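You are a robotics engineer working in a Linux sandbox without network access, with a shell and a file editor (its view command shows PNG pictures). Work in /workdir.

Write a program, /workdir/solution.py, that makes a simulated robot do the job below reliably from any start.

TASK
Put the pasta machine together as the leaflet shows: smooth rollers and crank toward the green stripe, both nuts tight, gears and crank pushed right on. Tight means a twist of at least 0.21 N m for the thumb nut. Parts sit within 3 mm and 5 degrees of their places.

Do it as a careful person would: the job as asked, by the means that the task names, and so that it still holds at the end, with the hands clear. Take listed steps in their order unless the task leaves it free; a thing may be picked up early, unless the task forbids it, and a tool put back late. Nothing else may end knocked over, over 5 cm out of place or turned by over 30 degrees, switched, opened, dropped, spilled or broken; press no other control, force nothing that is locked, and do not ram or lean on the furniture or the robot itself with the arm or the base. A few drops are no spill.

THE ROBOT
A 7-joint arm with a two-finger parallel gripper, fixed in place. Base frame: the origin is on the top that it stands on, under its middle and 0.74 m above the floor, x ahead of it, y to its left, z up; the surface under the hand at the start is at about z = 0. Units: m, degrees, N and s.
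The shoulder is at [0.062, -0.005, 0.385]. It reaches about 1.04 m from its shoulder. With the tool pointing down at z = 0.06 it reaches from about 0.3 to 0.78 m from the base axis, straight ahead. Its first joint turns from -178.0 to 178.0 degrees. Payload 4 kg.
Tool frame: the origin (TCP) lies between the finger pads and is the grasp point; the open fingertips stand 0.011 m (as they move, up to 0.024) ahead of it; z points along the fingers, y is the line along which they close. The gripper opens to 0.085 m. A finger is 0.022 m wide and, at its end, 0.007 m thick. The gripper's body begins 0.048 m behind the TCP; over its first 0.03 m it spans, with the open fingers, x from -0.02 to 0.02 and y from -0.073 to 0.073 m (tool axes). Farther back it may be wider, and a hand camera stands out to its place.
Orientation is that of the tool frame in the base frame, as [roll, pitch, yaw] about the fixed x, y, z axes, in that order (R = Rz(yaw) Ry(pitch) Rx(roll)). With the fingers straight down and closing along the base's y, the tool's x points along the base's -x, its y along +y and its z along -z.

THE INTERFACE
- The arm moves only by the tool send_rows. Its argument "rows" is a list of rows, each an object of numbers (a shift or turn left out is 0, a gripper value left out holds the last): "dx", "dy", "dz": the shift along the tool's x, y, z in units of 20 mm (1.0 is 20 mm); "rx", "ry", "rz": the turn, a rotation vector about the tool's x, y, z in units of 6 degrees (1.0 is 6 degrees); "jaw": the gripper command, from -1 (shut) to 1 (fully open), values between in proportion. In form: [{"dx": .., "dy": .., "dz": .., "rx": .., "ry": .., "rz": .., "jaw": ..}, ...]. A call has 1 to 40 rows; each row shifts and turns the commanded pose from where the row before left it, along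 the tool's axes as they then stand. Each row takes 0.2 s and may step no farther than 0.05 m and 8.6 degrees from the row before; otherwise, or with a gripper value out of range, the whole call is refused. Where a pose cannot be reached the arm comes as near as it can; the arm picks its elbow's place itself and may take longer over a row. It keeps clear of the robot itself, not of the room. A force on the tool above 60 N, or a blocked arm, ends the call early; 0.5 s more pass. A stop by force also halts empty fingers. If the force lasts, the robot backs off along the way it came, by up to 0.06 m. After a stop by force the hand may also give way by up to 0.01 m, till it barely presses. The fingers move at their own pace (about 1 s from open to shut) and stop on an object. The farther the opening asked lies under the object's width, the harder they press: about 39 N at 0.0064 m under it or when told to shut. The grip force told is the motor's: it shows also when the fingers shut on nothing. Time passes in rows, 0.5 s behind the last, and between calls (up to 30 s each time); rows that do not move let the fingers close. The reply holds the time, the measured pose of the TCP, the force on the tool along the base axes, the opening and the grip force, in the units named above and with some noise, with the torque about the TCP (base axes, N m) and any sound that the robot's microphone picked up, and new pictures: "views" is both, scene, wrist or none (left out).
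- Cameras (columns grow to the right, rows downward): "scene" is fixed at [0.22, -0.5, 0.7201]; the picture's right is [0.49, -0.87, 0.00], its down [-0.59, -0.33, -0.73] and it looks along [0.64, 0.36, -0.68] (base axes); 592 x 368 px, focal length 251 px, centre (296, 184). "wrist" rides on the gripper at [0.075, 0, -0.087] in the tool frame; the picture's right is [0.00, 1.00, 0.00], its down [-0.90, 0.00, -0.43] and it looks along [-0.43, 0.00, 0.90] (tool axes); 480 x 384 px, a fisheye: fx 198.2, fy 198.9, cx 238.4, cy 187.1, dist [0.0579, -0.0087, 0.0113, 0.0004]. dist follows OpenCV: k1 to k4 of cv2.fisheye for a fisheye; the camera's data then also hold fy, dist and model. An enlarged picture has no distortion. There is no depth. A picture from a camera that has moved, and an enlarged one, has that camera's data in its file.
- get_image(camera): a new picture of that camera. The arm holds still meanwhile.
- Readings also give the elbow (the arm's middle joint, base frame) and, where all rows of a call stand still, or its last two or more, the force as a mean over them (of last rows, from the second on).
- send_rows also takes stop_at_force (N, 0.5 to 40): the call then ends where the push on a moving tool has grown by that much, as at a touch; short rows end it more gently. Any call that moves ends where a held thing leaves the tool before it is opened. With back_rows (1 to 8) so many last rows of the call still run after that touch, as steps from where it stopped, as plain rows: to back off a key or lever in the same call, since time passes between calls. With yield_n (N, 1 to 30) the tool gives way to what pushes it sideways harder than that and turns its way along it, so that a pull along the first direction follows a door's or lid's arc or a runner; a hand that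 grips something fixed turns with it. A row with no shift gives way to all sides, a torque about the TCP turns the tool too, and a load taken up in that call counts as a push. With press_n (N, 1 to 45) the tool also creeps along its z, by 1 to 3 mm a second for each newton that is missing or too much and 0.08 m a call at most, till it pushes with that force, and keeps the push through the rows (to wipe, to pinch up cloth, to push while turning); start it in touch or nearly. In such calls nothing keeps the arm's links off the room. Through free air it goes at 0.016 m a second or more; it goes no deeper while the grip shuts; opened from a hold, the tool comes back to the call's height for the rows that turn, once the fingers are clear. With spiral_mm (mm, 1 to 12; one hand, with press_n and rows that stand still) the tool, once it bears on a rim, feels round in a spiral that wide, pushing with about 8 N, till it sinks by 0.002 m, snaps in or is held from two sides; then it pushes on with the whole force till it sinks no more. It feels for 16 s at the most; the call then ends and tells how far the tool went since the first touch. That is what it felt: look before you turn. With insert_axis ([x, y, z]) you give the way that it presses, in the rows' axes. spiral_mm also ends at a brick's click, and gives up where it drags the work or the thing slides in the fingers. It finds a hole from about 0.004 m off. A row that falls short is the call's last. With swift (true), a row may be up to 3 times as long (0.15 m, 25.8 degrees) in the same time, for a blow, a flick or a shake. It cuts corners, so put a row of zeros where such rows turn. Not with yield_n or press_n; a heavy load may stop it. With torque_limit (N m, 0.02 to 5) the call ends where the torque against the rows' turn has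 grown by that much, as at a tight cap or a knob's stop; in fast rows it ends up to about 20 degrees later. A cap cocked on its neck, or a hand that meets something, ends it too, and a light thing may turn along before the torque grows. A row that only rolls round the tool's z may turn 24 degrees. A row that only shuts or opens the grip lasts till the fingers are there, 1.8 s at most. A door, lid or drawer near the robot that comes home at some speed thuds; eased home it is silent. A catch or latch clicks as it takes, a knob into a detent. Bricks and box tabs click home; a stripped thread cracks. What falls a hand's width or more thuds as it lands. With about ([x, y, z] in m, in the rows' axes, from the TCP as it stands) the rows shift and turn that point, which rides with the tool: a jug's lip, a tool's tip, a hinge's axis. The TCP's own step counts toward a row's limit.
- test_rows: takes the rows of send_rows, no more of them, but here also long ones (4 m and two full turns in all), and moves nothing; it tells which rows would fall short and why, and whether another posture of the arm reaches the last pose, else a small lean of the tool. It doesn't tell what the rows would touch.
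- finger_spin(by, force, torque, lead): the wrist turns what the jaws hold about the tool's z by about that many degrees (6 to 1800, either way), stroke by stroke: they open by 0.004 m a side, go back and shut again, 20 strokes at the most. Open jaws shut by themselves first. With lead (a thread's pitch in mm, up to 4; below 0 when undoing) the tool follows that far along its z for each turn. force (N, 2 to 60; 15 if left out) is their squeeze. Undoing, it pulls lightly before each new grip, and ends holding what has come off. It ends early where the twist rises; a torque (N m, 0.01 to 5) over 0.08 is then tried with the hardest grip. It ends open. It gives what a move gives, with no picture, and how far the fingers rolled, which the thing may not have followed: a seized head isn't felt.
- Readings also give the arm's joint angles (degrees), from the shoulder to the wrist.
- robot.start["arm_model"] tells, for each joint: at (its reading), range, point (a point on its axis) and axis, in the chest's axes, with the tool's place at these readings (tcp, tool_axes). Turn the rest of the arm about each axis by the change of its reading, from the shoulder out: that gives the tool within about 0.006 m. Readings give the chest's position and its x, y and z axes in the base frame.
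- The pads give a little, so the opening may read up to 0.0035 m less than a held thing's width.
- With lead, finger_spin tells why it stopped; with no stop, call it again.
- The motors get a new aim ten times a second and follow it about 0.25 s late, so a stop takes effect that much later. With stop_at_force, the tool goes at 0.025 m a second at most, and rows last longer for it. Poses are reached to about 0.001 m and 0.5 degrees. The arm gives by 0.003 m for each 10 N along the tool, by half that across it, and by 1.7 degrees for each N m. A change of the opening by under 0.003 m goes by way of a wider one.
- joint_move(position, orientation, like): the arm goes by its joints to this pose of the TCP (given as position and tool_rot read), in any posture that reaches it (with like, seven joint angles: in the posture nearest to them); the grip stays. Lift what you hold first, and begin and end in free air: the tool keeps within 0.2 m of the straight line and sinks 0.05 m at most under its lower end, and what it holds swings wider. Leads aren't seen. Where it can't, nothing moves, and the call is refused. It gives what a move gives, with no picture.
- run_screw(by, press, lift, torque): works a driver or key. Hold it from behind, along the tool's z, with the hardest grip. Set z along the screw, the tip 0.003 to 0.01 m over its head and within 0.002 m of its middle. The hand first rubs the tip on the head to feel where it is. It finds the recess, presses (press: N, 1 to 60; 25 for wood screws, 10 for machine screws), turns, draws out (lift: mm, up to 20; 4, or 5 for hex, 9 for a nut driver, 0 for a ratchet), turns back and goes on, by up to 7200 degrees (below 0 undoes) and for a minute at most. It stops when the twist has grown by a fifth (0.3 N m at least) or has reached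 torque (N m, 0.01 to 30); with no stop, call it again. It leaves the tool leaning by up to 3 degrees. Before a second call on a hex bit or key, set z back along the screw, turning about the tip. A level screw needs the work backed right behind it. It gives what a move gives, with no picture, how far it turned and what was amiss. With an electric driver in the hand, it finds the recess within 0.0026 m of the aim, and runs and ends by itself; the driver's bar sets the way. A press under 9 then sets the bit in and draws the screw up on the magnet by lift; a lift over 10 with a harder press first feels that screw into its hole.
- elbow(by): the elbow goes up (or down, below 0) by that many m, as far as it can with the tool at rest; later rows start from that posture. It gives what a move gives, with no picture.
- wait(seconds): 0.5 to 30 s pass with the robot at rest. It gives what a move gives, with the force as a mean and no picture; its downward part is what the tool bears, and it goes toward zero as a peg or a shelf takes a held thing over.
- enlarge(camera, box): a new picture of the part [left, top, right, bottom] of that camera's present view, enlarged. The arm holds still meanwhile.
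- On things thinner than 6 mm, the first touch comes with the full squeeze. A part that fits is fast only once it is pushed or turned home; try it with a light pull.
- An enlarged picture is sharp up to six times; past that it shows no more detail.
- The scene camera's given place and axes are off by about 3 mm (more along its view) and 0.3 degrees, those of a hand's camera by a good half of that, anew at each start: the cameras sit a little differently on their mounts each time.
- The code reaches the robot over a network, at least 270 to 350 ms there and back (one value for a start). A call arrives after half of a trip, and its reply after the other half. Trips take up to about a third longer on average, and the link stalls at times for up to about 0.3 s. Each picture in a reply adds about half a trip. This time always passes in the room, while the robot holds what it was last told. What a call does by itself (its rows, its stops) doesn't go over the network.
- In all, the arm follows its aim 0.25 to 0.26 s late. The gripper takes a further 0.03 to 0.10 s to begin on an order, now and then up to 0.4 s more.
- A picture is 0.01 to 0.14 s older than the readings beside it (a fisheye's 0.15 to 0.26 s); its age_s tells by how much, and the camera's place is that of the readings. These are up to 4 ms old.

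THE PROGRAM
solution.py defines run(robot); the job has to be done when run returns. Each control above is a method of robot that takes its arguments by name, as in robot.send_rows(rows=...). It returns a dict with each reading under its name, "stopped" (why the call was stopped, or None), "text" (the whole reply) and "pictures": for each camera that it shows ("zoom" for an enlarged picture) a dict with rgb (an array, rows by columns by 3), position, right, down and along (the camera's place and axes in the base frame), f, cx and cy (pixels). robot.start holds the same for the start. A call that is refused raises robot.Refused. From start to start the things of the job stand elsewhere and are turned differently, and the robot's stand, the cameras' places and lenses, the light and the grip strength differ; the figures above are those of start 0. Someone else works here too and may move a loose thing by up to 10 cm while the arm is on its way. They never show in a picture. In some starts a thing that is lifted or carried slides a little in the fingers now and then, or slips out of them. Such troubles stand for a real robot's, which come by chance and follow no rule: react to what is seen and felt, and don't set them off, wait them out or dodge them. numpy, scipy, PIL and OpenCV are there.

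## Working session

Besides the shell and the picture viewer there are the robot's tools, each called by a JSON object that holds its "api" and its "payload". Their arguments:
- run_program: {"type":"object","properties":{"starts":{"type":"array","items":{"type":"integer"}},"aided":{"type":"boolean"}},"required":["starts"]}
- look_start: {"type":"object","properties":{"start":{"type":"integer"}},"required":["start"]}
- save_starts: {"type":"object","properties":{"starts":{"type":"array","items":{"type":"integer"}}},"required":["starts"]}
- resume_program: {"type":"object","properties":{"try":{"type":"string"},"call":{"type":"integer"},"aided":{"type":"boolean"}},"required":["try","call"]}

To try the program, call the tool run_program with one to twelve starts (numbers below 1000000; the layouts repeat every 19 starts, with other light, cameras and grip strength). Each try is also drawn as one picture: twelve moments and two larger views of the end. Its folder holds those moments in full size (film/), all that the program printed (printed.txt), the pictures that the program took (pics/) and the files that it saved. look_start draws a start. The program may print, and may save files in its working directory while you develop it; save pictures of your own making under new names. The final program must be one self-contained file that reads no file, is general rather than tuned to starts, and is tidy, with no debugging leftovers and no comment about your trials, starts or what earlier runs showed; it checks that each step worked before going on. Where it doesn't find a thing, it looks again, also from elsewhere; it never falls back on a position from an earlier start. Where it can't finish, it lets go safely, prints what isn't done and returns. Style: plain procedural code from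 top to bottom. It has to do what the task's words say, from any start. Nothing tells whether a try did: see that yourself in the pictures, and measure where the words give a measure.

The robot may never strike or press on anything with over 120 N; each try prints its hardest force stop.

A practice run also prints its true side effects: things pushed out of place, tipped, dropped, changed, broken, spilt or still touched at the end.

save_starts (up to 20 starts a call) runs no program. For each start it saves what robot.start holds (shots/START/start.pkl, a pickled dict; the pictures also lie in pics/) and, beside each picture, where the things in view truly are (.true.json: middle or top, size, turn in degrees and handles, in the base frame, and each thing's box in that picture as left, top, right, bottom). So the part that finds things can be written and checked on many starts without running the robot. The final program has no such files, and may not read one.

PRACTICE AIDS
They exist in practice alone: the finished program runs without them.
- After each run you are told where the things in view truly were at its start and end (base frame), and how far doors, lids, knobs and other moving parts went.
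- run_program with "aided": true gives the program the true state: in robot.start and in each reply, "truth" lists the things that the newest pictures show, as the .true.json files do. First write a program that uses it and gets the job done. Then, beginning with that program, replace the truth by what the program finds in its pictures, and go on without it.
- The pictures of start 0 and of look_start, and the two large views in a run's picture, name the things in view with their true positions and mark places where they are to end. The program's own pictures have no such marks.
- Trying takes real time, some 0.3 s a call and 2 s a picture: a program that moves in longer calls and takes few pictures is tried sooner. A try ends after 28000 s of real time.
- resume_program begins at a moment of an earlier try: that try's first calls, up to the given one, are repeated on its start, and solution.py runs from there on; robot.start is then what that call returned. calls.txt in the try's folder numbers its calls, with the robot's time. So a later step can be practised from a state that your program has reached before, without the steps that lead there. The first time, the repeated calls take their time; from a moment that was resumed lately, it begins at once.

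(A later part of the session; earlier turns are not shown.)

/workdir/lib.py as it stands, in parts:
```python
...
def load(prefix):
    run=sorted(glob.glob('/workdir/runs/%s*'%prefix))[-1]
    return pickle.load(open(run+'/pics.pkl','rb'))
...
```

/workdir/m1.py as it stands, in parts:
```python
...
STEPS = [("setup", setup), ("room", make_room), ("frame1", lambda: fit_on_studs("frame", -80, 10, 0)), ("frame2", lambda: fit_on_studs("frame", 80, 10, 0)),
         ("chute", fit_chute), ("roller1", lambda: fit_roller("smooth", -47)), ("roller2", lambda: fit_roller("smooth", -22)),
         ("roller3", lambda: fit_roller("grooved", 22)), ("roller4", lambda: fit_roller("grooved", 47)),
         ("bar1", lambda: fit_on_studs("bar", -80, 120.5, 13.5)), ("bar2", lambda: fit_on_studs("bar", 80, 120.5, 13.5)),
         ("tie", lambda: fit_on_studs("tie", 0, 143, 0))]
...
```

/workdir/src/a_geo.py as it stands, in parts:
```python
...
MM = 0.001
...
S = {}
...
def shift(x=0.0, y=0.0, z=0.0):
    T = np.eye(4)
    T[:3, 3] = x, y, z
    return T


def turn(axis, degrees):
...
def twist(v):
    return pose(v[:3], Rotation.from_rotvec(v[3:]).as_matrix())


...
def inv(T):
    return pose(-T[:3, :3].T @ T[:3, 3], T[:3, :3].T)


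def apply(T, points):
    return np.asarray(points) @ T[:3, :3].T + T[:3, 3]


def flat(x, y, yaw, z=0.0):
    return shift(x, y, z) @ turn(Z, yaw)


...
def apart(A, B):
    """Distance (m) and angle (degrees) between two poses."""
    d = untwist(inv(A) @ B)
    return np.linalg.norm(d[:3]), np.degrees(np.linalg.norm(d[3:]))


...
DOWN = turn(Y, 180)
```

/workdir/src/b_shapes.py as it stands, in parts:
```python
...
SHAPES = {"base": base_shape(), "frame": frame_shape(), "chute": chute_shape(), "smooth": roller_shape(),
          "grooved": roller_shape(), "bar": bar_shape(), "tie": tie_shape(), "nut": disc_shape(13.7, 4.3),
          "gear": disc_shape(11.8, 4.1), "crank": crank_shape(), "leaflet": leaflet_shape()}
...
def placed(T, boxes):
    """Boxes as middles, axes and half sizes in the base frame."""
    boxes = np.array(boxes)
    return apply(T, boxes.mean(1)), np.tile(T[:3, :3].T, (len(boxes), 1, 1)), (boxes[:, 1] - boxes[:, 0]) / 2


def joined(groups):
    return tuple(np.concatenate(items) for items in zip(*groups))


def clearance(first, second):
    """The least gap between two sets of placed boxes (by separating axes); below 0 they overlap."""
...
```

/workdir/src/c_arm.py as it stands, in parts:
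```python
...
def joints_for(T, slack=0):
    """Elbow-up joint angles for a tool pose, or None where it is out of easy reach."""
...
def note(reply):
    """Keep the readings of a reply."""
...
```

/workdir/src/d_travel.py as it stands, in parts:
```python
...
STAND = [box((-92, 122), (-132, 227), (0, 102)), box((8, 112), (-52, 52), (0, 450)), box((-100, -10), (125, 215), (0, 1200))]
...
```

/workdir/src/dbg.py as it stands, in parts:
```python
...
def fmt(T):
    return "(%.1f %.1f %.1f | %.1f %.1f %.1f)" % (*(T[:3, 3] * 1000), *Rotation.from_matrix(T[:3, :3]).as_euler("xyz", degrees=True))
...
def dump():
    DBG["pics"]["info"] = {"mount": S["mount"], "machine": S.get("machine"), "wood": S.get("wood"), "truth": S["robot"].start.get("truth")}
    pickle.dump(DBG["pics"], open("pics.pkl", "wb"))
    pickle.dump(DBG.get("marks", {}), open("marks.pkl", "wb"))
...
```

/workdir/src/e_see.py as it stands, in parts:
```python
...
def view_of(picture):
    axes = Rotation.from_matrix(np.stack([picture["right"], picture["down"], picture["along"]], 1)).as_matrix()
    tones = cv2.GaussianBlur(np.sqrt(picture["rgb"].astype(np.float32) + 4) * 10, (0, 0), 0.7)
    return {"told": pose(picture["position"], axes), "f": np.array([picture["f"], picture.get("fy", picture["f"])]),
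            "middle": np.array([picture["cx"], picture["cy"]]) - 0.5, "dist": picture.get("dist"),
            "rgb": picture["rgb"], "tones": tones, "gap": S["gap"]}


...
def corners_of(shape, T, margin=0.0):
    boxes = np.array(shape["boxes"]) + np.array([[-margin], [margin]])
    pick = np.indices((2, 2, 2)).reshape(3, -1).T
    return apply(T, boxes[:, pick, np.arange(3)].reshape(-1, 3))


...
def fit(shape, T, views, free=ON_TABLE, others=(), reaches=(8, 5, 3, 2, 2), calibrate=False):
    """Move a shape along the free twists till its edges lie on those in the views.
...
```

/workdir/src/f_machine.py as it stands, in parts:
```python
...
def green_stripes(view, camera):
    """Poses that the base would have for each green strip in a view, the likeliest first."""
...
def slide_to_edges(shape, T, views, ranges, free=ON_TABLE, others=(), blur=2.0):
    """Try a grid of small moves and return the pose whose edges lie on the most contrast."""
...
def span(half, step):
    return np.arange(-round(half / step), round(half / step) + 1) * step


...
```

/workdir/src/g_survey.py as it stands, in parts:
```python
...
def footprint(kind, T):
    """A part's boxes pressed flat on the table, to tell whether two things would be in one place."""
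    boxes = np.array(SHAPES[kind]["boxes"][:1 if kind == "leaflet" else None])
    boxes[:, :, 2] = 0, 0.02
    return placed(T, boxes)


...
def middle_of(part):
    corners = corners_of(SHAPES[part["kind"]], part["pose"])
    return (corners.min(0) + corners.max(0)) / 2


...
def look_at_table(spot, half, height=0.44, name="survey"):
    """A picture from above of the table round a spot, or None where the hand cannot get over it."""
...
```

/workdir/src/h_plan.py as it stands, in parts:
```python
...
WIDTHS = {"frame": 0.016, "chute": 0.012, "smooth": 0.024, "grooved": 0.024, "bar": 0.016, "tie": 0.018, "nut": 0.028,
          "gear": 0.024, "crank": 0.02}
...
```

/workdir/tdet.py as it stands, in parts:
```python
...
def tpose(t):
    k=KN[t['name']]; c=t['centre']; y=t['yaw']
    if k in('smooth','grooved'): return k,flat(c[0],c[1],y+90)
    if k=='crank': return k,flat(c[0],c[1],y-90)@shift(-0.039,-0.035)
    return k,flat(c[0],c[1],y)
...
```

```bash
cd /workdir && cat src/i_hand.py src/j_steps.py src/dbg.py m1.py x1.py mk.py lg.sh lib.py show.py; sed -n 1,40p tdet.py; nproc; free -g
```

```text
# ---------------------------------------------------------------- taking, checking and letting go

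def loose_parts(kind):
    return [part for part in S["parts"] if part["kind"] == kind and not part["fitted"]]


def take(part, G):
    """Grip a part from the table and lift it; returns whether it is in the hand."""
    kind = part["kind"]
    set_gap(WIDTHS[kind] + OPEN)
    travel(part["pose"] @ G @ shift(z=-BACK))
    send([{"dz": 0.0}])
    before = part["pose"]
    close = photograph(corners_of(SHAPES[kind], before, 0.012), "close_" + kind)
    share = refine(part, [close], False)
    log("  close", kind, fmt(inv(before) @ part["pose"]), "%.2f" % share)
    if share < 0.35 or apart(before, part["pose"])[0] > 0.004:
        return False
    T = part["pose"] @ G
    follow([T @ shift(z=-0.035)], stop_at_force=8)
    if follow([T], rest=1, stop_at_force=6) and apart(S["tool"], T)[0] > 0.002:
        follow([T @ shift(z=-BACK)])
        return False
    off = untwist(inv(S["tool"]) @ part["pose"] @ G) * [1, 0, 1, 0, 1, 0]
    set_gap(0)
    S["held"], S["grip"] = part, twist(off) @ inv(G)
    if holding():
        follow([shift(z=0.025) @ S["tool"]], step=0.008)
    if holding():
        return True
    let_go(0.02)
    return False


def holding():
    return -0.005 < S["gap"] - WIDTHS[S["held"]["kind"]] < 0.0025


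def let_go(opening=0.006):
    """Open the fingers a little and draw them back."""
    set_gap(WIDTHS[S["held"]["kind"]] + opening)
    S["held"] = None
    follow([S["tool"] @ shift(z=-0.04)], step=0.012)


def check_grip():
    """Measure from a picture how the held part sits between the fingers."""
    part = S["held"]
    shape, T = SHAPES[part["kind"]], S["tool"] @ S["grip"]
    view = photograph(corners_of(shape, T, 0.008), "held_" + part["kind"])
    to_part = inv(T) @ tool_of(view) @ shift(z=fingertip(S["gap"]) - 0.006)
    x, y, z = to_part[:3, :3].T
    free = np.array([np.r_[x, 0, 0, 0], np.r_[z, 0, 0, 0], np.r_[np.cross(to_part[:3, 3], y), y]])
    seen, share = fit(shape, T, [view], free, reaches=(6, 4, 3, 2, 2))
    log("  held", part["kind"], fmt(inv(to_part) @ inv(T) @ seen @ to_part), "%.2f" % share)


def bring(goal):
    """Carry the held part to where it enters its goal."""
    travel(shift(*goal["entry"]) @ goal["pose"] @ inv(S["grip"]))
    if not holding():
        raise Trouble("it slipped from the fingers")
    send([{"dz": 0.0}])
    check_grip()
    settle(shift(*goal["entry"]) @ goal["pose"] @ inv(S["grip"]))


def set_down(goal):
    """Put the held part on the table."""
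    bring(goal)
    follow([shift(z=0.004) @ goal["pose"] @ inv(S["grip"])], step=0.005, stop_at_force=4)
    follow([shift(z=-0.0005) @ goal["pose"] @ inv(S["grip"])], step=0.001, stop_at_force=2)
    part = S["held"]
    let_go(OPEN)
    part["pose"] = goal["pose"]


def in_sight(part):
    """Look at a part anew; returns whether it was seen well."""
    view = look_again(part)
    return view is not None and refine(part, [view]) > 0.35


def shift_aside(part, spots):
    """Move a part to one of the free spots; returns whether there was a way to."""
    kind = part["kind"]
    way = best_way(kind, part["pose"], grasps(kind) + leaning_grasps(kind), spots, obstacles(part))
    log("stage", kind, way and (fmt(way[0] @ DOWN), fmt(inv(S["machine"]) @ way[1]["pose"])))
    if way is not None and take(part, way[0]):
        set_down(way[1])
    return way is not None


def fetch(kind, goals):
    """Take a part of a kind so that it can go to one of the goals, by way of a free spot if need be; returns that goal."""
    awkward = []
    for attempt in range(8):
        parts = sorted(loose_parts(kind), key=lambda part: np.linalg.norm(part["pose"][:2, 3] - goals[0]["pose"][:2, 3]))
        parts = [part for part in parts if not any(part is other for other in awkward)]
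        if not parts or not in_sight(parts[0]):
            survey(0.02 * (attempt % 3))
            continue
        part, world = parts[0], obstacles(parts[0])
        way = best_way(kind, part["pose"], grasps(kind), goals, world)
        log("plan", kind, fmt(inv(S["machine"]) @ part["pose"]), way and (fmt(way[0] @ DOWN), fmt(inv(S["machine"]) @ way[1]["pose"])))
        if way is None:
            spots = [spot for spot in free_spots(part, world) if best_way(kind, spot["pose"], grasps(kind), goals, world)]
            if not shift_aside(part, spots):
                awkward.append(part)
        elif take(part, way[0]):
            return way[1]
    raise Trouble("it could not be taken")


# ---------------------------------------------------------------- the leaflet's steps

STUD_TOP = 170
BOTH_WAYS = (np.eye(4), turn(Z, 180))


BUILD = [("frame", -80, 0, 10), ("frame", 80, 0, 10), ("chute", 0, 0, 10), ("smooth", 0, -47, 103), ("smooth", 0, -22, 103),
         ("grooved", 0, 22, 103), ("grooved", 0, 47, 103), ("bar", -80, 0, 120.5), ("bar", 80, 0, 120.5), ("tie", 0, 0, 143),
         ("nut", -80, 0, 153), ("nut", 80, 0, 153)]


def make_room():
    """Shift each part that the growing machine would shut in, while it can still be reached."""
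    machine = joined([placed(S["machine"] @ shift(x * MM, y * MM, z * MM), SHAPES[kind]["boxes"]) for kind, x, y, z in BUILD])
    for kind in ("smooth", "grooved", "bar", "tie", "nut", "gear", "crank"):
        for part in loose_parts(kind):
            later = joined([placed(np.eye(4), [TABLE]), machine])
            if can_pick(kind, part["pose"], later) or not in_sight(part):
                continue
            later = joined([obstacles(part), machine])
            shift_aside(part, [spot for spot in free_spots(part, later) if can_pick(kind, spot["pose"], later)])


def height_over(goal):
    """How far the held part still is from its goal, along the way in."""
    return ((S["tool"] @ S["grip"])[:3, 3] - goal["pose"][:3, 3]) @ unit(goal["entry"])


def advance(goal, until, force, step=0.005):
    """Move the held part straight along its way in till it is so far from the goal; returns whether it was stopped."""
    move = unit(goal["entry"]) * (until - height_over(goal))
    return follow([shift(*move) @ S["tool"]], step=step, stop_at_force=force)


def thread_on(goal, mouth):
    """Get the held part's hole over the end of a stud or shaft, which it meets so far before its goal."""
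    if advance(goal, mouth - 0.006, 4, 0.002) and height_over(goal) > mouth - 0.0035:
        axis = S["tool"][:3, :3].T @ -unit(goal["entry"])
        send([{"dz": 0.0}] * 10, press_n=8, spiral_mm=3, insert_axis=axis.tolist())
        if height_over(goal) > mouth - 0.002:
            raise Trouble("its hole did not go over the end")


def finish(goal):
    part = S["held"]
    log("  seat", part["kind"], fmt(inv(goal["pose"]) @ S["tool"] @ S["grip"]))
    let_go()
    part["pose"], part["fitted"] = goal["pose"], True


def fit_on_studs(kind, x, z, hole):
    """Slide a part down the stud or studs till it sits at z; its hole begins so many mm over its underside."""
    goal = fetch(kind, [goal_at(x, 0, z, turned, (0, 0, STUD_TOP + 8 - z)) for turned in BOTH_WAYS])
    bring(goal)
    thread_on(goal, (STUD_TOP - z - hole) * MM)
    advance(goal, -0.002, 10)
    finish(goal)


def fit_chute():
    goal = fetch("chute", [goal_at(0, 0, 10, turned, (0, 0, 170)) for turned in BOTH_WAYS])
    bring(goal)
    advance(goal, -0.002, 6)
    finish(goal)


def fit_roller(kind, y):
    goals = [goal_at(0, y, 115 + higher, turn(X, roll) @ turned @ shift(z=-0.012), (0, 0, 42 - higher), abs(roll) / 3 + 3 * higher)
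             for turned in BOTH_WAYS for roll in (0, -20, -35, -45, -55, 20, 35, 45) for higher in (0, 3, 6)]
    goal = fetch(kind, goals)
    bring(goal)
    advance(goal, -0.001, 5, 0.003)
    finish(goal)


import pickle, time as _time
DBG = {"pics": {}, "n": 0, "calls": 0, "t0": _time.time()}
np.set_printoptions(precision=4, suppress=True, linewidth=200)
def log(*a):
    with open("log.txt", "a") as f:
        print(*a, file=f)
def fmt(T):
    return "(%.1f %.1f %.1f | %.1f %.1f %.1f)" % (*(T[:3, 3] * 1000), *Rotation.from_matrix(T[:3, :3]).as_euler("xyz", degrees=True))
def trace(reply):
    T = inv(S["machine"]) @ S["tool"] if "machine" in S else S["tool"]
    R = S["machine"][:3, :3] if "machine" in S else np.eye(3)
    known = ("time_s", "position", "tool_rot", "contact_force", "wrist_torque", "finger_gap", "grasp_force", "joint angles", "elbow", "chest", "joints allow", "mean force")
    extra = [l for l in reply["text"].split("\n") if not l.startswith(known)]
    extra = [l.replace("the force on the tool changed by as much as was asked", "FORCE").split("; the commanded pose")[0].replace("out of reach, approached as far as the arm can", "short") for l in extra]
    log("    #%d t%.0f" % (DBG["calls"], reply["time_s"]), fmt(T @ DOWN), "F", np.round(S["force"] @ R, 1), "M", np.round(np.array(reply["wrist_torque"]) @ R, 2), "g%.1f/%.0f" % (S["gap"] * 1000, reply["grasp_force"]), "q", *np.round(S["joints"]).astype(int), *extra)
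def keep(name, pic, **more):
    DBG["n"] += 1
    DBG["pics"]["%03d_%s" % (DBG["n"], name)] = dict(pic, tool=S["tool"], gap=S["gap"], grip=S.get("grip") if S.get("held") else None,
        parts=[dict(p) for p in S["parts"]], held=S["held"] and S["held"]["kind"], **more)
def dump():
    DBG["pics"]["info"] = {"mount": S["mount"], "machine": S.get("machine"), "wood": S.get("wood"), "truth": S["robot"].start.get("truth")}
    pickle.dump(DBG["pics"], open("pics.pkl", "wb"))
    pickle.dump(DBG.get("marks", {}), open("marks.pkl", "wb"))
def mark(name):
    state = {k: v for k, v in S.items() if k not in ("robot", "reply")}
    state["lens"] = {k: v for k, v in S["lens"].items() if k not in ("rgb", "tones")}
    DBG.setdefault("marks", {})[name] = (DBG["calls"], pickle.dumps(state))
    log("== MARK", name, "call", DBG["calls"], "real %.0f" % (_time.time() - DBG["t0"]))
class Counted:
    def __init__(self, robot): self._r = robot
    def __getattr__(self, name):
        f = getattr(self._r, name)
        if name in ("start", "Refused"): return f
        def g(**k):
            DBG["calls"] += 1
            return f(**k)
        return g
def restore(robot):
    import base64
    S["robot"] = Counted(robot)
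    if "RESUME" not in globals(): return None
    S.update(pickle.loads(base64.b64decode(RESUME[2]))); DBG["calls"] = RESUME[1]
    return RESUME[0]
def snap(name, point=(0, 0, 0.11), half=0.14):
    v = S["scene"]
    px = project(v, apply(inv(v["told"]), apply(S["machine"], point))); d = np.linalg.norm(apply(inv(v["told"]), apply(S["machine"], point)))
    h = half / d * v["f"][0]
    keep(name, S["robot"].enlarge(camera="scene", box=[int(max(px[0]-h,0)), int(max(px[1]-h,0)), int(min(px[0]+h,592)), int(min(px[1]+h,368))])["pictures"]["zoom"])


def setup():
    g = find_base()
    S["parts"] = [{"kind": "base", "pose": g, "fitted": True}, {"kind": "leaflet", "pose": g @ shift(y=0.16), "fitted": False}]
    S["machine"] = S["parts"][0]["pose"] = calibrate(g)
    survey()
    for p in S["parts"]: log("  part", p["kind"], fmt(inv(S["machine"]) @ p["pose"]), "%.2f" % p.get("score", 0))


STEPS = [("setup", setup), ("room", make_room), ("frame1", lambda: fit_on_studs("frame", -80, 10, 0)), ("frame2", lambda: fit_on_studs("frame", 80, 10, 0)),
         ("chute", fit_chute), ("roller1", lambda: fit_roller("smooth", -47)), ("roller2", lambda: fit_roller("smooth", -22)),
         ("roller3", lambda: fit_roller("grooved", 22)), ("roller4", lambda: fit_roller("grooved", 47)),
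         ("bar1", lambda: fit_on_studs("bar", -80, 120.5, 13.5)), ("bar2", lambda: fit_on_studs("bar", 80, 120.5, 13.5)),
         ("tie", lambda: fit_on_studs("tie", 0, 143, 0))]


def run(robot):
    S.update(parts=[], held=None, mount=np.zeros(6))
    first = restore(robot)
    note(robot.start)
    if first is None:
        S["lens"] = view_of(robot.start["pictures"]["wrist"])
        S["scene"] = {k: v for k, v in view_of(robot.start["pictures"]["scene"]).items() if k not in ("rgb", "tones")}
    names = [n for n, f in STEPS]
    try:
        for name, step in STEPS[names.index(first) if first else 0:names.index(LAST) + 1 if "LAST" in globals() else None]:
            mark(name)
            step()
            snap("after_" + name)
        mark("end")
    except Exception as e:
        import traceback
        log("TROUBLE", traceback.format_exc()); print("TROUBLE", name, repr(e))
    dump()


def nut_get():
    goals = [goal_at(-80, 0, 153, turn(Z, yaw), (0, 0, 25)) for yaw in range(0, 360, 30)]
    goal = S["goal"] = fetch("nut", goals)
    bring(goal)
    advance(goal, 0.005, 4, 0.001)
    log("nut over", height_over(goal))

def nut_turn():
    goal = S["goal"]
    q = S["joints"][6]
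    sign = 1
    for k in range(6):
        if abs(S["joints"][6]) > 140: break
        send([{"rz": 2.0}] * 4, press_n=4)
        log("nut over", height_over(goal))
    snap("nut")
    for k in range(4):
        r = note(S["robot"].finger_spin(by=720, force=20, torque=0.3, lead=1.25))
        log("nut over", height_over(goal), r["stopped"])
        snap("nut")

STEPS += [("nut_get", nut_get), ("nut_turn", nut_turn)]
import sys,glob,pickle,base64
# mk.py MAIN [last=NAME] [from=RUN:MARK[:AS]]
s=''.join(open(f).read() for f in sorted(glob.glob('src/[a-z]_*.py'))+['src/dbg.py']+sys.argv[1].split(','))
for a in sys.argv[2:]:
    k,v=a.split('=')
    if k=='last': s+='\nLAST=%r\n'%v
    if k=='from':
        run,name,*rest=v.split(':'); run=sorted(glob.glob('runs/%s*'%run))[-1]
        call,blob=pickle.load(open(run+'/marks.pkl','rb'))[name]
        s+='\nRESUME=(%r,%d,%r)\n'%(rest[0] if rest else name,call,base64.b64encode(blob).decode()); print('resume try',run[5:],'call',call)
open('solution.py','w').write(s); compile(s,'solution.py','exec')
#!/bin/bash
# lg.sh RUN [from-mark] : log without routine motion lines
f=$(ls -d runs/$1* | tail -1)/log.txt
sed -n "/MARK ${2:-}/,\$p" $f | grep -v "^   still" | awk '/^    #/ { if ($0 ~ /stopped|went|refus|spiral|click|thud|sound|crack|fell|slid/) print; next } {print}' | cut -c1-${W:-230}
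import glob,pickle,sys,time
for f in sorted(glob.glob('/workdir/src/[a-z]_*.py'))+['/workdir/src/dbg.py']:
    exec(compile(open(f).read(),f,'exec'))
def log(*a): print(*a)
def load(prefix):
    run=sorted(glob.glob('/workdir/runs/%s*'%prefix))[-1]
    return pickle.load(open(run+'/pics.pkl','rb'))
def vw(p):
    S['gap']=p.get('gap',0.085); return view_of(p)
def overlay(v,items,sc=2,gain=1.3,crop=None):
    im=cv2.resize(np.clip(v['rgb'][:,:,::-1]*gain,0,255).astype(np.uint8),None,fx=sc,fy=sc,interpolation=cv2.INTER_CUBIC)
    for k,T in items:
        pts,d=visible_edges(SHAPES[k],T,v,step=0.003)
        for u in project(v,apply(inv(camera_of(v))@T,pts)):
            cv2.circle(im,(int(round((u[0]+.5)*sc-.5)),int(round((u[1]+.5)*sc-.5))),1,(0,255,0),-1)
    return im
def sheet(ims,cols):
    ims=list(ims); h=max(i.shape[0] for i in ims); w=max(i.shape[1] for i in ims)
    ims=[np.pad(i,((0,h-i.shape[0]),(0,w-i.shape[1]),(0,0))) for i in ims]
    while len(ims)%cols: ims.append(np.zeros_like(ims[0]))
    cv2.imwrite('/workdir/tmp/a.png',np.vstack([np.hstack(ims[j:j+cols]) for j in range(0,len(ims),cols)]))
exec(open('lib.py').read())
import fnmatch
# show.py RUN cols scale pattern... : pictures with the held part / named kind overlaid
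P=load(sys.argv[1]); S['mount']=P['info']['mount']; S['machine']=P['info']['machine']
ims=[]
for pat in sys.argv[4:]:
  for n,p in P.items():
    if not fnmatch.fnmatch(n,pat) or n=='info': continue
    v=vw(p); items=[]
    if '_held' in n: items=[(p['held'],p['tool']@p['grip'])]
    if '_close' in n or '_check' in n: items=[(q['kind'],q['pose']) for q in p['parts'] if q['kind']==n.split('_')[-1]]
    im=overlay(v,items,float(sys.argv[3])); cv2.putText(im,n,(5,15),0,0.5,(0,255,255),1); ims.append(im)
sheet(ims,int(sys.argv[2]))
exec(open('lib.py').read())
KN={'side frame':'frame','bearing bar':'bar','pasta chute':'chute','smooth roller':'smooth','grooved roller':'grooved','roller gear':'gear','tie bar':'tie','roller crank':'crank','thumb nut':'nut'}
def tpose(t):
    k=KN[t['name']]; c=t['centre']; y=t['yaw']
    if k in('smooth','grooved'): return k,flat(c[0],c[1],y+90)
    if k=='crank': return k,flat(c[0],c[1],y-90)@shift(-0.039,-0.035)
    return k,flat(c[0],c[1],y)
if __name__=='__main__':
  for s in sys.argv[1:]:
    P=load(s); S.clear(); S['mount']=P['info']['mount']; S['machine']=P['info']['machine']
    V=[vw(p) for n,p in P.items() if 'survey' in n]
    S['parts']=[{'kind':'base','pose':S['machine'],'fitted':True}]; S['held']=None
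    t=time.time(); take_stock(V)
    print(s,'%.1f s'%(time.time()-t))
    TT=[tpose(t) for t in P['info']['truth']]
    for kind in COUNTS:
        row=[]
        for p in S['parts'][1:]:
            k,T,sc=p['kind'],p['pose'],p['score']
            if k!=kind: continue
            d,U=min([(np.linalg.norm(T[:2,3]-U[:2,3]),U) for kk,U in TT if kk==k]+[(9,None)],key=lambda x:x[0])
            if d<0.02: row.append('%.2f/%.2f[%.1f,%.1f]'%(sc,p['share'],d*1000,0 if k in('nut','gear') else (heading(T)-heading(U)+90)%180-90))
            else:
                m=inv(S['machine'])@T; row.append('%.2f/%.2f(%d,%d,%d)'%(sc,p['share'],m[0,3]*1000,m[1,3]*1000,heading(m)))
        print(' |',kind,*row,end='')
    print()
2
               total        used        free      shared  buff/cache   available
Mem:               3           0           3           0           0           3
Swap:              0           0           0
```

View /workdir/start0/pics/000_scene.png

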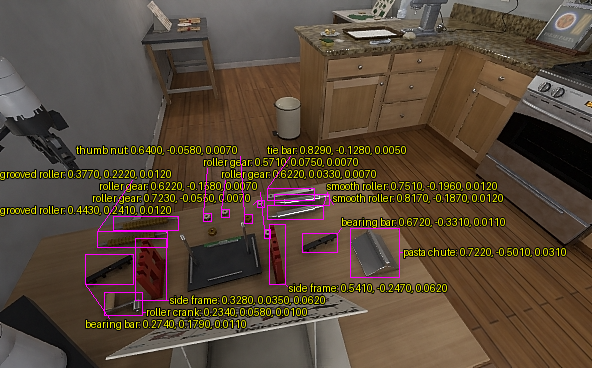

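```bash
cd /workdir && cat tplan.py; ls runs/012_start13 runs/012_start13/film; W=200 ./lg.sh 012_start13 | head -120; python3 -c "
import pickle
M,yaw,t=pickle.load(open('tmp/lay13.pkl','rb')); print(M,yaw); 
for x in t: print(x)"
```

```text
exec(open('tdet.py').read().split("if __name__")[0])
def layout(i):
    M,yaw,truth=pickle.load(open('tmp/lay%d.pkl'%i,'rb'))
    return M,yaw,truth
print(layout(0)[:2])
runs/012_start13:
calls.txt
film
film.png
log.txt
marks.pkl
pics
pics.pkl
printed.txt
solution.py

runs/012_start13/film:
00_0s.png
01_27s.png
02_63s.png
03_107s.png
04_141s.png
05_180s.png
06_226s.png
07_284s.png
08_357s.png
09_502s.png
10_622s.png
11_878s.png
== MARK setup call 0 real 0
base guess (449.9 115.9 0.0 | 0.0 0.0 -179.8) 0.4793388429752066
cal (450.1 115.1 0.0 | 0.0 0.0 -179.8) 0.7984992275435886 [-1.4605  0.3635 -3.0148] [-0.1611  0.1583  0.0107]
  part base (0.0 0.0 0.0 | 0.0 0.0 0.0) 0.00
  part leaflet (-24.0 208.0 0.0 | 0.0 0.0 4.0) 0.46
  part gear (-72.0 -199.3 0.0 | 0.0 0.0 0.0) 0.86
  part gear (7.2 -162.2 0.0 | 0.0 0.0 0.0) 0.84
  part gear (-138.7 -184.3 0.0 | 0.0 0.0 0.0) 0.84
  part gear (93.0 -173.4 0.0 | 0.0 0.0 0.0) 0.83
  part nut (150.3 -193.3 0.0 | 0.0 0.0 0.0) 0.82
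  part nut (-170.7 -55.0 0.0 | 0.0 0.0 0.0) 0.80
  part tie (-18.0 -118.8 0.0 | 0.0 0.0 178.1) 0.80
  part smooth (-265.7 -135.3 0.0 | 0.0 0.0 2.2) 0.78
  part grooved (316.2 -191.4 0.0 | 0.0 0.0 0.0) 0.73
  part smooth (-302.8 -195.5 0.0 | 0.0 0.0 4.5) 0.73
  part grooved (259.2 -130.5 0.0 | 0.0 0.0 1.8) 0.73
  part bar (-50.5 147.8 0.0 | 0.0 0.0 113.2) 0.72
  part bar (-258.0 -35.6 0.0 | 0.0 0.0 175.2) 0.67
  part frame (-173.6 45.6 0.0 | 0.0 0.0 1.7) 0.63
  part crank (232.8 54.3 0.0 | 0.0 0.0 -90.4) 0.62
  part chute (-355.6 143.7 0.0 | 0.0 0.0 122.9) 0.59
  part frame (179.0 32.8 0.0 | 0.0 0.0 1.6) 0.47
== MARK room call 47 real 74
stage tie None
stage crank None
== MARK frame1 call 52 real 82
plan frame (-173.6 45.5 0.0 | 0.0 0.0 1.7) ('(0.0 0.0 124.6 | 0.0 -0.0 90.0)', '(-80.0 0.0 10.0 | 0.0 0.0 0.0)')
  close frame (-0.2 0.6 0.0 | 0.0 0.0 0.1) 0.83
  held frame (0.0 -0.0 -0.4 | 0.0 0.1 0.0) 0.67
  seat frame (-0.4 0.6 -0.7 | 0.0 0.0 -0.2)
== MARK frame2 call 71 real 113
plan frame (179.5 32.5 0.0 | 0.0 0.0 1.8) ('(-0.0 -4.1 126.9 | 0.0 -20.0 90.0)', '(80.0 0.0 10.0 | 0.0 0.0 0.0)')
  close frame (-0.6 -0.8 0.0 | 0.0 0.0 -0.0) 0.89
  held frame (0.2 0.0 -0.3 | 0.0 0.1 0.0) 0.72
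    #87 t180 (80.2 -4.4 136.0 | -0.0 -20.4 90.0) F [ 0.1 -1.1 -4.4] M [-0.11  0.   -0.01] g16.0/22 q 32 38 -6 118 32 40 26 stopped in row 32: FORCE
  seat frame (0.2 0.3 0.0 | 0.3 0.0 0.0)
== MARK chute call 90 real 148
plan chute (-356.3 143.4 0.0 | 0.0 0.0 123.0) ('(-14.6 0.0 73.2 | 0.0 -10.0 0.0)', '(0.0 0.0 10.0 | 0.0 0.0 0.0)')
  close chute (0.0 0.2 0.0 | 0.0 0.0 -0.1) 0.64
  held chute (0.3 -0.0 1.2 | 0.0 -0.2 0.0) 0.58
  seat chute (0.8 0.4 0.3 | 0.1 -0.0 0.2)
== MARK roller1 call 107 real 179
plan smooth (-265.8 -135.1 0.0 | 0.0 0.0 2.4) ('(-0.0 0.0 30.3 | 0.0 -0.0 0.0)', '(0.0 -47.0 103.0 | 0.0 0.0 0.0)')
  close smooth (6.3 -2.5 0.0 | 0.0 0.0 -1.3) 0.38
plan smooth (-203.3 -136.7 0.0 | 0.0 0.0 1.2) ('(-0.0 0.0 30.3 | 0.0 -0.0 0.0)', '(0.0 -47.0 103.0 | 0.0 0.0 0.0)')
  close smooth (-0.1 0.2 0.0 | 0.0 0.0 -0.1) 0.73
  held smooth (0.4 -0.0 -0.3 | 0.0 -1.4 -0.0) 0.72
  seat smooth (0.2 0.5 0.0 | -0.0 0.0 -0.2)
== MARK roller2 call 152 real 256
plan smooth (-303.1 -195.1 0.0 | 0.0 0.0 4.7) ('(3.2 0.0 30.0 | 0.0 10.0 0.0)', '(0.0 -31.8 114.1 | -55.0 0.0 0.0)')
  close smooth (-0.1 0.3 0.0 | 0.0 0.0 0.0) 0.71
  held smooth (-0.1 -0.0 1.4 | -0.0 -1.1 -0.0) 0.81
  seat smooth (0.9 0.2 -0.4 | -0.0 0.0 -0.2)
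== MARK roller3 call 171 real 288
plan grooved (259.1 -130.4 0.0 | 0.0 0.0 1.8) ('(-3.5 -3.1 31.7 | 9.1 -9.9 -1.6)', '(0.0 17.9 103.7 | 20.0 0.0 180.0)')
  close grooved (-0.3 -0.4 0.0 | 0.0 0.0 0.1) 0.78
  held grooved (-0.8 0.0 2.7 | 0.0 -0.3 0.0) 0.84
  seat grooved (0.2 0.3 0.2 | 0.1 0.0 -0.0)
== MARK roller4 call 192 real 324
plan grooved (315.7 -192.0 0.0 | 0.0 0.0 0.1) ('(-0.0 -3.2 32.0 | 9.0 0.0 -0.0)', '(0.0 40.1 108.2 | 35.0 0.0 180.0)')
  close grooved (0.0 0.3 0.0 | 0.0 0.0 0.1) 0.66
  held grooved (-1.0 0.0 2.1 | -0.0 -0.9 -0.0) 0.79
  seat grooved (-0.4 -0.9 -1.5 | 0.1 -0.2 0.0)
== MARK bar1 call 211 real 360
plan bar (-51.4 147.8 0.0 | 0.0 0.0 113.3) ('(0.0 0.0 39.4 | 0.0 -0.0 -90.0)', '(-80.0 0.0 120.5 | 0.0 0.0 0.0)')
  close bar (0.3 0.0 0.0 | 0.0 0.0 -0.0) 0.84
  held bar (1.9 0.0 -2.2 | -0.0 5.6 0.0) 0.59
  seat bar (0.0 0.3 0.3 | 0.1 0.0 -0.2)
== MARK bar2 call 231 real 397
plan bar (-258.0 -35.7 0.0 | 0.0 0.0 175.9) ('(-0.0 -0.0 39.4 | 0.0 -0.0 90.0)', '(80.0 0.0 120.5 | 0.0 0.0 0.0)')
  close bar (-0.6 -0.3 0.0 | 0.0 0.0 0.1) 0.90
  held bar (1.0 -0.0 0.3 | -0.0 0.2 0.0) 0.77
    #248 t539 (79.3 0.5 165.8 | 0.2 0.4 89.9) F [0.2 0.6 1.4] M [-0.02  0.04 -0.02] g16.2/21 q 2 30 -23 126 24 28 46 stopped in row 7: FORCE
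  seat bar (-0.8 0.1 5.8 | -0.6 0.2 -0.1)
== MARK tie call 251 real 434
plan tie (-17.4 -118.2 0.0 | 0.0 0.0 178.0) None
stage tie ('(0.0 4.3 29.2 | 11.0 -0.0 180.0)', '(-220.0 80.0 0.0 | 0.0 0.0 179.8)')
  close tie (0.6 0.3 0.0 | 0.0 0.0 0.0) 0.86
  held tie (1.0 0.0 4.7 | 0.0 -0.9 0.0) 0.61
plan tie (-219.0 79.0 0.0 | 0.0 0.0 -179.8) ('(0.0 -0.0 26.2 | 0.0 -0.0 180.0)', '(0.0 0.0 143.0 | 0.0 0.0 180.0)')
  close tie (0.8 -0.2 0.0 | 0.0 0.0 -0.0) 0.98
  held tie (-0.3 -0.0 0.8 | -0.0 0.4 -0.0) 0.94
    #286 t610 (-0.9 -0.7 173.0 | -0.1 0.1 -0.2) F [0.2 0.1 1.4] M [ 0.01 -0.02 -0.01] g18.0/22 q 21 32 6 113 -6 35 -11 stopped in row 5: FORCE
  seat tie (1.1 0.7 3.0 | 0.1 -0.0 -0.2)
== MARK nut_get call 289 real 498
plan nut (-171.2 -55.5 0.0 | 0.0 0.0 0.0) ('(-0.0 0.0 25.6 | 0.0 -0.0 0.0)', '(-80.0 0.0 153.0 | 0.0 0.0 0.0)')
  close nut (-0.4 0.7 0.0 | 0.0 0.0 0.0) 0.73
  held nut (0.4 -0.0 0.3 | -0.0 0.4 0.0) 0.64
    #304 t642 (-79.9 0.6 186.8 | -0.3 0.2 -0.1) F [ 1.   0.7 -0.2] M [ 0.01  0.02 -0.01] g27.7/21 q 17 38 5 97 -5 45 -9 stopped in row 19: FORCE
nut over 0.007902625478629216
== MARK nut_turn call 305 real 532
nut over 0.007702625478629238
nut over 0.007495364394838916
nut over 0.00739421990021405
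nut over 0.0071953643948388935
nut over 0.004192167654706952 None
nut over 0.0023950872256617572 None
    #315 t838 (-79.8 -0.0 179.8 | -0.1 1.3 -64.0) F [-0.3  0.4  0.2] M [0.01 0.02 0.02] g42.0/0 q 27 39 19 98 -15 45 -65 fingers rolled: 572.0 strokes: 6 stopped: the twist at the wrist rose to the to
nut over 0.0009244444033097987 the twist at the wrist rose to the torque asked for
    #317 t877 (-79.5 -0.3 180.5 | 0.1 1.2 -62.6) F [-0.2 -1.   0. ] M [-0.01 -0.01 -0.01] g42.0/0 q 27 39 19 97 -15 46 -64 fingers rolled: 154.0 strokes: 5 stopped: it turns too hard, or the strokes s
nut over 0.0016220379317680444 it turns too hard, or the strokes slip, at about 0.29 N m
== MARK end call 319 real 1015
[0.47022019 0.12135681] 179.60500567260172
{'name': 'side frame', 'centre': [0.624, 0.069, 0.062], 'size': [0.028, 0.124, 0.124], 'yaw': -178.0, 'tilt': 0, 'foot_top_z': [0.0, 0.124], 'box': [247, 170, 270, 214]}
{'name': 'bearing bar', 'centre': [0.707, 0.15, 0.011], 'size': [0.016, 0.124, 0.023], 'yaw': 176.0, 'tilt': 0, 'foot_top_z': [0.0, 0.023], 'box': [218, 196, 242, 219]}
{'name': 'side frame', 'centre': [0.271, 0.082, 0.062], 'size': [0.028, 0.124, 0.124], 'yaw': -178.0, 'tilt': 0, 'foot_top_z': [0.0, 0.124], 'box': [336, 197, 355, 249]}
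{'name': 'bearing bar', 'centre': [0.501, -0.033, 0.011], 'size': [0.016, 0.124, 0.023], 'yaw': 113.0, 'tilt': 0, 'foot_top_z': [0.0, 0.023], 'box': [283, 190, 313, 196]}
{'name': 'pasta chute', 'centre': [0.806, -0.028, 0.031], 'size': [0.128, 0.11, 0.062], 'yaw': -57.0, 'tilt': 0, 'foot_top_z': [0.0, 0.062], 'box': [222, 158, 248, 187]}
{'name': 'smooth roller', 'centre': [0.753, 0.311, 0.012], 'size': [0.024, 0.024, 0.216], 'yaw': 94.0, 'tilt': 90, 'foot_top_z': [-0.002, 0.026], 'box': [167, 226, 220, 245]}
{'name': 'roller gear', 'centre': [0.522, 0.314, 0.007], 'size': [0.024, 0.024, 0.014], 'yaw': 170.0, 'tilt': 0, 'foot_top_z': [0.0, 0.014], 'box': [245, 256, 254, 265]}
{'name': 'smooth roller', 'centre': [0.716, 0.25, 0.012], 'size': [0.024, 0.024, 0.216], 'yaw': 92.0, 'tilt': 90, 'foot_top_z': [-0.002, 0.026], 'box': [188, 217, 239, 236]}
{'name': 'roller gear', 'centre': [0.588, 0.299, 0.007], 'size': [0.024, 0.024, 0.014], 'yaw': -177.0, 'tilt': 0, 'foot_top_z': [0.0, 0.014], 'box': [230, 245, 239, 254]}
{'name': 'grooved roller', 'centre': [0.133, 0.306, 0.012], 'size': [0.024, 0.024, 0.216], 'yaw': 90.0, 'tilt': 90, 'foot_top_z': [-0.002, 0.026], 'box': [334, 291, 413, 326]}
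{'name': 'roller gear', 'centre': [0.442, 0.277, 0.007], 'size': [0.024, 0.024, 0.014], 'yaw': -179.0, 'tilt': 0, 'foot_top_z': [0.0, 0.014], 'box': [272, 255, 281, 265]}
{'name': 'grooved roller', 'centre': [0.19, 0.245, 0.012], 'size': [0.024, 0.024, 0.216], 'yaw': 92.0, 'tilt': 90, 'foot_top_z': [-0.002, 0.026], 'box': [322, 267, 394, 295]}
{'name': 'roller gear', 'centre': [0.357, 0.288, 0.007], 'size': [0.024, 0.024, 0.014], 'yaw': 176.0, 'tilt': 0, 'foot_top_z': [0.0, 0.014], 'box': [295, 268, 304, 278]}
{'name': 'tie bar', 'centre': [0.467, 0.233, 0.005], 'size': [0.188, 0.018, 0.01], 'yaw': 178.0, 'tilt': 0, 'foot_top_z': [0.0, 0.01], 'box': [251, 235, 302, 260]}
{'name': 'roller crank', 'centre': [0.182, 0.1, 0.01], 'size': [0.09, 0.02, 0.078], 'yaw': 179.0, 'tilt': 90, 'foot_top_z': [0.0, 0.02], 'box': [356, 230, 382, 259]}
{'name': 'thumb nut', 'centre': [0.621, 0.17, 0.007], 'size': [0.028, 0.028, 0.014], 'yaw': 99.0, 'tilt': 0, 'foot_top_z': [0.0, 0.014], 'box': [243, 215, 251, 223]}
```

```bash
cd /workdir && ls shots shots/0 shots/0/pics 2>/dev/null | head -40; cat > tlay.py <<'EOF'
exec(open('tdet.py').read().split("if __name__")[0])
S['mount']=np.zeros(6); S['parts']=[]; S['held']=None
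out={}
for i in range(19):
    M,yaw,truth=pickle.load(open('tmp/lay%d.pkl'%i,'rb'))
    try: st=pickle.load(open('shots/%d/start.pkl'%i,'rb'))
    except Exception as e: print(i,e); continue
    S['gap']=0.085
    v=view_of(st['pictures']['scene'])
    import builtins
    bh=behind_hand
    behind_hand=lambda view,p: np.zeros(len(p),bool)
    g=green_stripes(v,v['told'])
    T0=flat(M[0],M[1],yaw)
    T1=slide_to_edges(SHAPES['base'],T0,[v],(span(0.03,0.002),span(0.03,0.002),span(0.06,0.015)),blur=0.8)
    T1,sh=fit(SHAPES['base'],T1,[v],reaches=(2,2,1.5,1.5))
    behind_hand=bh
    P=[tpose(t) for t in truth]
    fr=sorted([apply(inv(T1),T[:3,3])[:2]*1000 for k,T in P if k=='frame'],key=lambda a:a[0])
    print(i,fmt(T0),g and fmt(g[0]),fmt(T1),'%.2f'%sh,np.round(fr).ravel(),len(truth))
    out[i]=(T1,P)
pickle.dump(out,open('tmp/layouts.pkl','wb'))
EOF
python3 tlay.py; for r in 008_start0 008_start3 008_start5 008_start10 008_start13 008_start17; do python3 -c "
exec(open('lib.py').read())
print('$r',fmt(load('$r')['info']['machine']))"; done
```

```text
shots:
0
1
10
11
12
13
14
15
16
17
18
2
3
4
5
6
7
8
9

shots/0:
pics
start.pkl

shots/0/pics:
000_scene.json
000_scene.png
000_scene.true.json
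000_wrist.json
000_wrist.png
000_wrist.true.json
0 (476.6 -93.8 0.0 | 0.0 0.0 135.1) [] (471.0 -100.3 0.0 | 0.0 0.0 134.9) 0.91 [-153.   54.  197.    6.] 16
1 (468.3 91.3 0.0 | 0.0 0.0 45.3) (469.2 94.0 0.0 | 0.0 0.0 45.3) (469.7 91.2 0.0 | 0.0 0.0 45.7) 0.90 [-158.   -4.  152.   47.] 16
2 (541.7 85.8 0.0 | 0.0 0.0 44.9) (542.0 88.9 0.0 | 0.0 0.0 44.5) (544.4 90.6 0.0 | 0.0 0.0 45.0) 0.80 [-166.  103.  168.   72.] 16
3 (543.2 -96.9 0.0 | 0.0 0.0 135.0) (540.6 -96.5 0.0 | 0.0 0.0 134.8) (538.3 -90.6 0.0 | 0.0 0.0 134.8) 0.88 [-165.   53.  164.   35.] 16
4 (540.5 -89.1 0.0 | 0.0 0.0 134.8) (539.0 -92.7 0.0 | 0.0 0.0 134.8) (540.3 -97.0 0.0 | 0.0 0.0 134.3) 0.93 [-180.   63.  162.   73.] 16
5 (542.4 92.3 0.0 | 0.0 0.0 44.9) (542.6 95.7 0.0 | 0.0 0.0 44.8) (544.4 97.6 0.0 | 0.0 0.0 45.4) 0.88 [-168.   71.  145.   72.] 16
6 (551.0 -101.1 0.0 | 0.0 0.0 134.8) (546.6 -97.9 0.0 | 0.0 0.0 134.7) (545.0 -97.1 0.0 | 0.0 0.0 135.0) 0.90 [-210.   40.  173.  114.] 16
7 (537.3 -89.4 0.0 | 0.0 0.0 134.8) [] (533.2 -99.6 0.0 | 0.0 0.0 134.9) 0.90 [-169.   68.  156.   11.] 16
8 (551.5 -109.7 0.0 | 0.0 0.0 135.1) [] (529.8 -101.5 0.0 | 0.0 0.0 135.3) 0.95 [-174.   83.  171.   30.] 16
9 (416.6 316.5 0.0 | 0.0 0.0 -179.5) [] (449.0 319.4 0.0 | 0.0 0.0 179.5) 0.77 [-162.  105.  153.  116.] 16
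10 (546.1 174.5 0.0 | 0.0 0.0 45.1) (544.9 174.2 0.0 | 0.0 0.0 45.5) (544.3 176.4 0.0 | 0.0 0.0 44.9) 0.94 [-182.   84.  146.   56.] 16
11 (540.7 90.2 0.0 | 0.0 0.0 45.5) [] (533.8 98.9 0.0 | 0.0 0.0 45.2) 0.97 [-212.  -33.  168.  -22.] 16
12 (533.0 92.3 0.0 | 0.0 0.0 44.7) (535.4 95.4 0.0 | 0.0 0.0 44.9) (540.4 105.0 0.0 | 0.0 0.0 44.6) 0.84 [-160.   23.  161.  108.] 16
13 (470.2 121.4 0.0 | 0.0 0.0 179.6) (458.6 120.8 0.0 | 0.0 0.0 179.6) (456.1 119.1 0.0 | 0.0 0.0 -180.0) 0.94 [-168.   50.  185.   37.] 16
14 (545.9 -95.5 0.0 | 0.0 0.0 134.8) (543.7 -95.1 0.0 | 0.0 0.0 134.8) (543.3 -94.8 0.0 | 0.0 0.0 135.2) 0.91 [-154.   36.  159.   39.] 16
15 (525.2 -62.1 0.0 | 0.0 0.0 134.7) [] (510.3 -61.9 0.0 | 0.0 0.0 134.8) 0.90 [-187.   38.  163.   81.] 16
16 (545.7 -103.3 0.0 | 0.0 0.0 134.7) (541.2 -100.6 0.0 | 0.0 0.0 134.6) (540.4 -101.1 0.0 | 0.0 0.0 135.2) 0.93 [-179.   71.  169.   35.] 16
17 (535.6 96.9 0.0 | 0.0 0.0 44.5) [] (532.5 104.0 0.0 | 0.0 0.0 44.5) 0.95 [-161.   82.  152.   72.] 16
18 (542.6 90.5 0.0 | 0.0 0.0 45.1) (541.3 91.9 0.0 | 0.0 0.0 45.1) (536.1 83.8 0.0 | 0.0 0.0 45.3) 0.88 [-136.   99.  193.   28.] 16
008_start0 (470.5 -95.8 0.0 | 0.0 0.0 134.8)
008_start3 (540.8 -94.6 0.0 | 0.0 0.0 135.0)
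008_start5 (541.3 95.5 0.0 | 0.0 0.0 45.3)
008_start10 (540.4 166.6 0.0 | 0.0 0.0 45.0)
008_start13 (450.3 115.2 0.0 | 0.0 0.0 -179.9)
008_start17 (540.7 95.7 0.0 | 0.0 0.0 45.0)
```

```bash
cd /workdir && cat > dry.py <<'EOF'
# dry run of the planner: no physics, no pictures.  python3 dry.py MAINS layouts [seed]
exec(open('tdet.py').read().split("if __name__")[0])
for f in sys.argv[1].split(','): exec(compile(open(f).read(),f,'exec'))
LAY=pickle.load(open('tmp/layouts.pkl','rb'))
KNOWN=[(470.5,-95.5,135),(540.7,-95.5,135),(540.7,95.5,45),(470.5,95.5,45),(540.5,166.5,45),(450,115,180),(450,315,180),(505.5,-60.3,135)]
OUT=[]
VERB='-v' in sys.argv
def log(*a):
    s=' '.join(str(x) for x in a)
    if VERB: print(s)
    elif s.startswith(('stage','TROUBLE')): OUT.append(s)
def trace(r): pass
def snap(*a,**k): pass
class Fake:
    class Refused(Exception): pass
    def __init__(s): s.T=flat(0.36,0.25,0,0.33)@DOWN; s.gap=0.085; s.t=0; s.calls=0
    def reply(s,stopped=None):
        q=joints_for(s.T,40); s.calls+=1; s.t+=0.9
        if q is None: OUT.append('unreachable'); q=np.zeros(7)
        return {'position':s.T[:3,3].copy(),'tool_rot':Rotation.from_matrix(s.T[:3,:3]).as_euler('xyz',degrees=True),'finger_gap':s.gap,'contact_force':[0,0,0],'wrist_torque':[0,0,0],'joint angles':q,'stopped':stopped,'text':''}
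    def send_rows(s,rows,**o):
        for r in rows:
            d=np.array([r.get(k,0) for k in('dx','dy','dz')])*0.02
            s.T=s.T@twist(np.r_[d,np.radians(6)*np.array([r.get(k,0) for k in('rx','ry','rz')])])
            s.t+=max(0.2,np.linalg.norm(d)/0.025 if 'stop_at_force' in o else 0)
            if 'jaw' in r:
                s.gap=(r['jaw']+1)*0.0425; s.t+=0.6
                near=min([p for p in S['parts'] if p['kind'] in WIDTHS],key=lambda p:np.linalg.norm(middle_of(p)-s.T[:3,3]) if not p['fitted'] else 9)
                if r['jaw']==-1: s.gap=WIDTHS[(S['held'] or S.get('aim') or near)['kind']]
        return s.reply()
    def elbow(s,by): return s.reply()
    def finger_spin(s,**k): s.gap=0.042; return s.reply('the twist at the wrist rose to the torque asked for')
def photograph(*a,**k): S['robot'].t+=1; return {}
def refine(part,*a,**k): S['aim']=part; return 0.9
def check_grip(): S['robot'].t+=1
def look_again(part):
    return look_at_table(middle_of(part)*[1,1,0],0.19,0.38)
def survey(*a): OUT.append('SURVEY')
def layout(i,seed=0):
    M,P=LAY[i]; M=min((flat(x*MM,y*MM,a) for x,y,a in KNOWN),key=lambda K:apart(K,M)[0]+apart(K,M)[1]/100)
    S.clear(); S.update(held=None,mount=np.zeros(6),machine=M,robot=Fake())
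    S['parts']=[{'kind':'base','pose':M,'fitted':True},{'kind':'leaflet','pose':M@shift(y=0.2),'fitted':False}]+[{'kind':k,'pose':T,'fitted':False} for k,T in P]
    rng=np.random.default_rng(seed*100+i)
    def free(kind,T,skip=None,gap=0.02):
        m=apply(inv(M),corners_of(SHAPES[kind],T))
        return m[:,1].min()>-0.25 and clearance(footprint(kind,T),joined([placed(np.eye(4),STAND)]+[footprint(p['kind'],p['pose']) for p in S['parts'] if p is not skip]))>gap
    for k in range(300):
        if clearance(footprint('leaflet',S['parts'][1]['pose']),joined([footprint(p['kind'],p['pose']) for p in S['parts'][2:]]))>0.005: break
        S['parts'][1]['pose']=M@shift(rng.uniform(-0.08,0.08),rng.uniform(0.17,0.25))
    while True:
        T=M@shift(rng.uniform(-0.25,0.25),rng.uniform(-0.22,0.1))
        if free('nut',T): break
    S['parts'].append({'kind':'nut','pose':T,'fitted':False})
    if seed:
        for p in [S['parts'][j] for j in rng.permutation(np.arange(2,len(S['parts'])))[:5]]:
            for k in range(50):
                a=rng.uniform(0,6.28); r=rng.uniform(0.03,0.1); T=shift(r*np.cos(a),r*np.sin(a))@p['pose']@turn(Z,rng.uniform(-15,15))
                if free(p['kind'],T,p,0.015): p['pose']=T; break
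    note(S['robot'].reply())
if __name__=='__main__':
  for i in eval(sys.argv[2]):
    layout(i,int(sys.argv[3]) if len(sys.argv)>3 and sys.argv[3].isdigit() else 0); OUT.clear(); t=time.time(); res=[]
    for name,step in STEPS[1:]:
        n=len(OUT); t1=time.time()
        try: step()
        except Trouble as e: OUT.append('TROUBLE %s'%e); S['held']=None
        if len(OUT)>n: res.append(name+': '+'; '.join(dict.fromkeys(o if VERB else (o[:6]+o.split()[1]+(' None' if o.endswith('None') else '') if o.startswith('stage') else o) for o in OUT[n:])))
        if time.time()-t1>8: res.append('%s slow %.0f'%(name,time.time()-t1))
    print(i,'cpu %.0f sim %.0f calls %d'%(time.time()-t,S['robot'].t,S['robot'].calls),' | '.join(res),flush=True)
EOF
(python3 dry.py m1.py "range(0,19,2)" > tmp/d0.txt 2>&1 &); python3 dry.py m1.py "range(1,19,2)" > tmp/d1.txt 2>&1; sleep 20; cat tmp/d0.txt tmp/d1.txt
```

```text
0 cpu 3 sim 363 calls 126 room: stage crank None | chute: stage chute None; SURVEY; TROUBLE it could not be taken
2 cpu 2 sim 404 calls 140 
4 cpu 2 sim 379 calls 137 room: stage crank None
6 cpu 4 sim 424 calls 153 room: stage tie None; stage crank None | tie: stage tie
8 cpu 3 sim 422 calls 142 room: stage crank None
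10 cpu 4 sim 353 calls 115 room: stage tie None | chute: stage chute None; SURVEY; TROUBLE it could not be taken | tie: stage tie None; SURVEY; TROUBLE it could not be taken
12 cpu 41 sim 364 calls 128 room: stage tie None | chute: stage chute None; SURVEY; TROUBLE it could not be taken | roller4: stage grooved | roller4 slow 38 | tie: stage tie None; SURVEY; TROUBLE it could not be taken
14 cpu 5 sim 288 calls 102 room: stage tie None; stage crank None | chute: stage chute None; SURVEY; TROUBLE it could not be taken | roller2: stage smooth None; SURVEY; TROUBLE it could not be taken | tie: stage tie None; SURVEY; TROUBLE it could not be taken
16 cpu 2 sim 380 calls 138 room: stage crank None
18 cpu 19 sim 446 calls 155 room: stage tie None | chute: stage chute None; SURVEY; TROUBLE it could not be taken | roller4: stage grooved | roller4 slow 16 | tie: stage tie
1 cpu 4 sim 465 calls 166 room: stage tie | chute: stage chute
3 cpu 3 sim 360 calls 126 room: stage tie None; stage crank None | tie: stage tie None; SURVEY; TROUBLE it could not be taken
5 cpu 19 sim 444 calls 153 roller4: stage grooved | roller4 slow 17
7 cpu 3 sim 379 calls 139 room: stage bar; stage crank None | chute: stage chute None; SURVEY; TROUBLE it could not be taken
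9 cpu 5 sim 417 calls 152 room: stage tie None; stage crank None | tie: stage tie
11 cpu 35 sim 403 calls 141 chute: stage chute None; SURVEY; TROUBLE it could not be taken | roller4: stage grooved | roller4 slow 32
13 cpu 3 sim 427 calls 153 room: stage tie None; stage crank None | tie: stage tie
15 cpu 3 sim 359 calls 126 room: stage crank None | chute: stage chute None; SURVEY; TROUBLE it could not be taken
17 cpu 16 sim 441 calls 155 room: stage tie; stage crank None | chute: stage chute None; SURVEY; TROUBLE it could not be taken | roller4: stage grooved | roller4 slow 13
```

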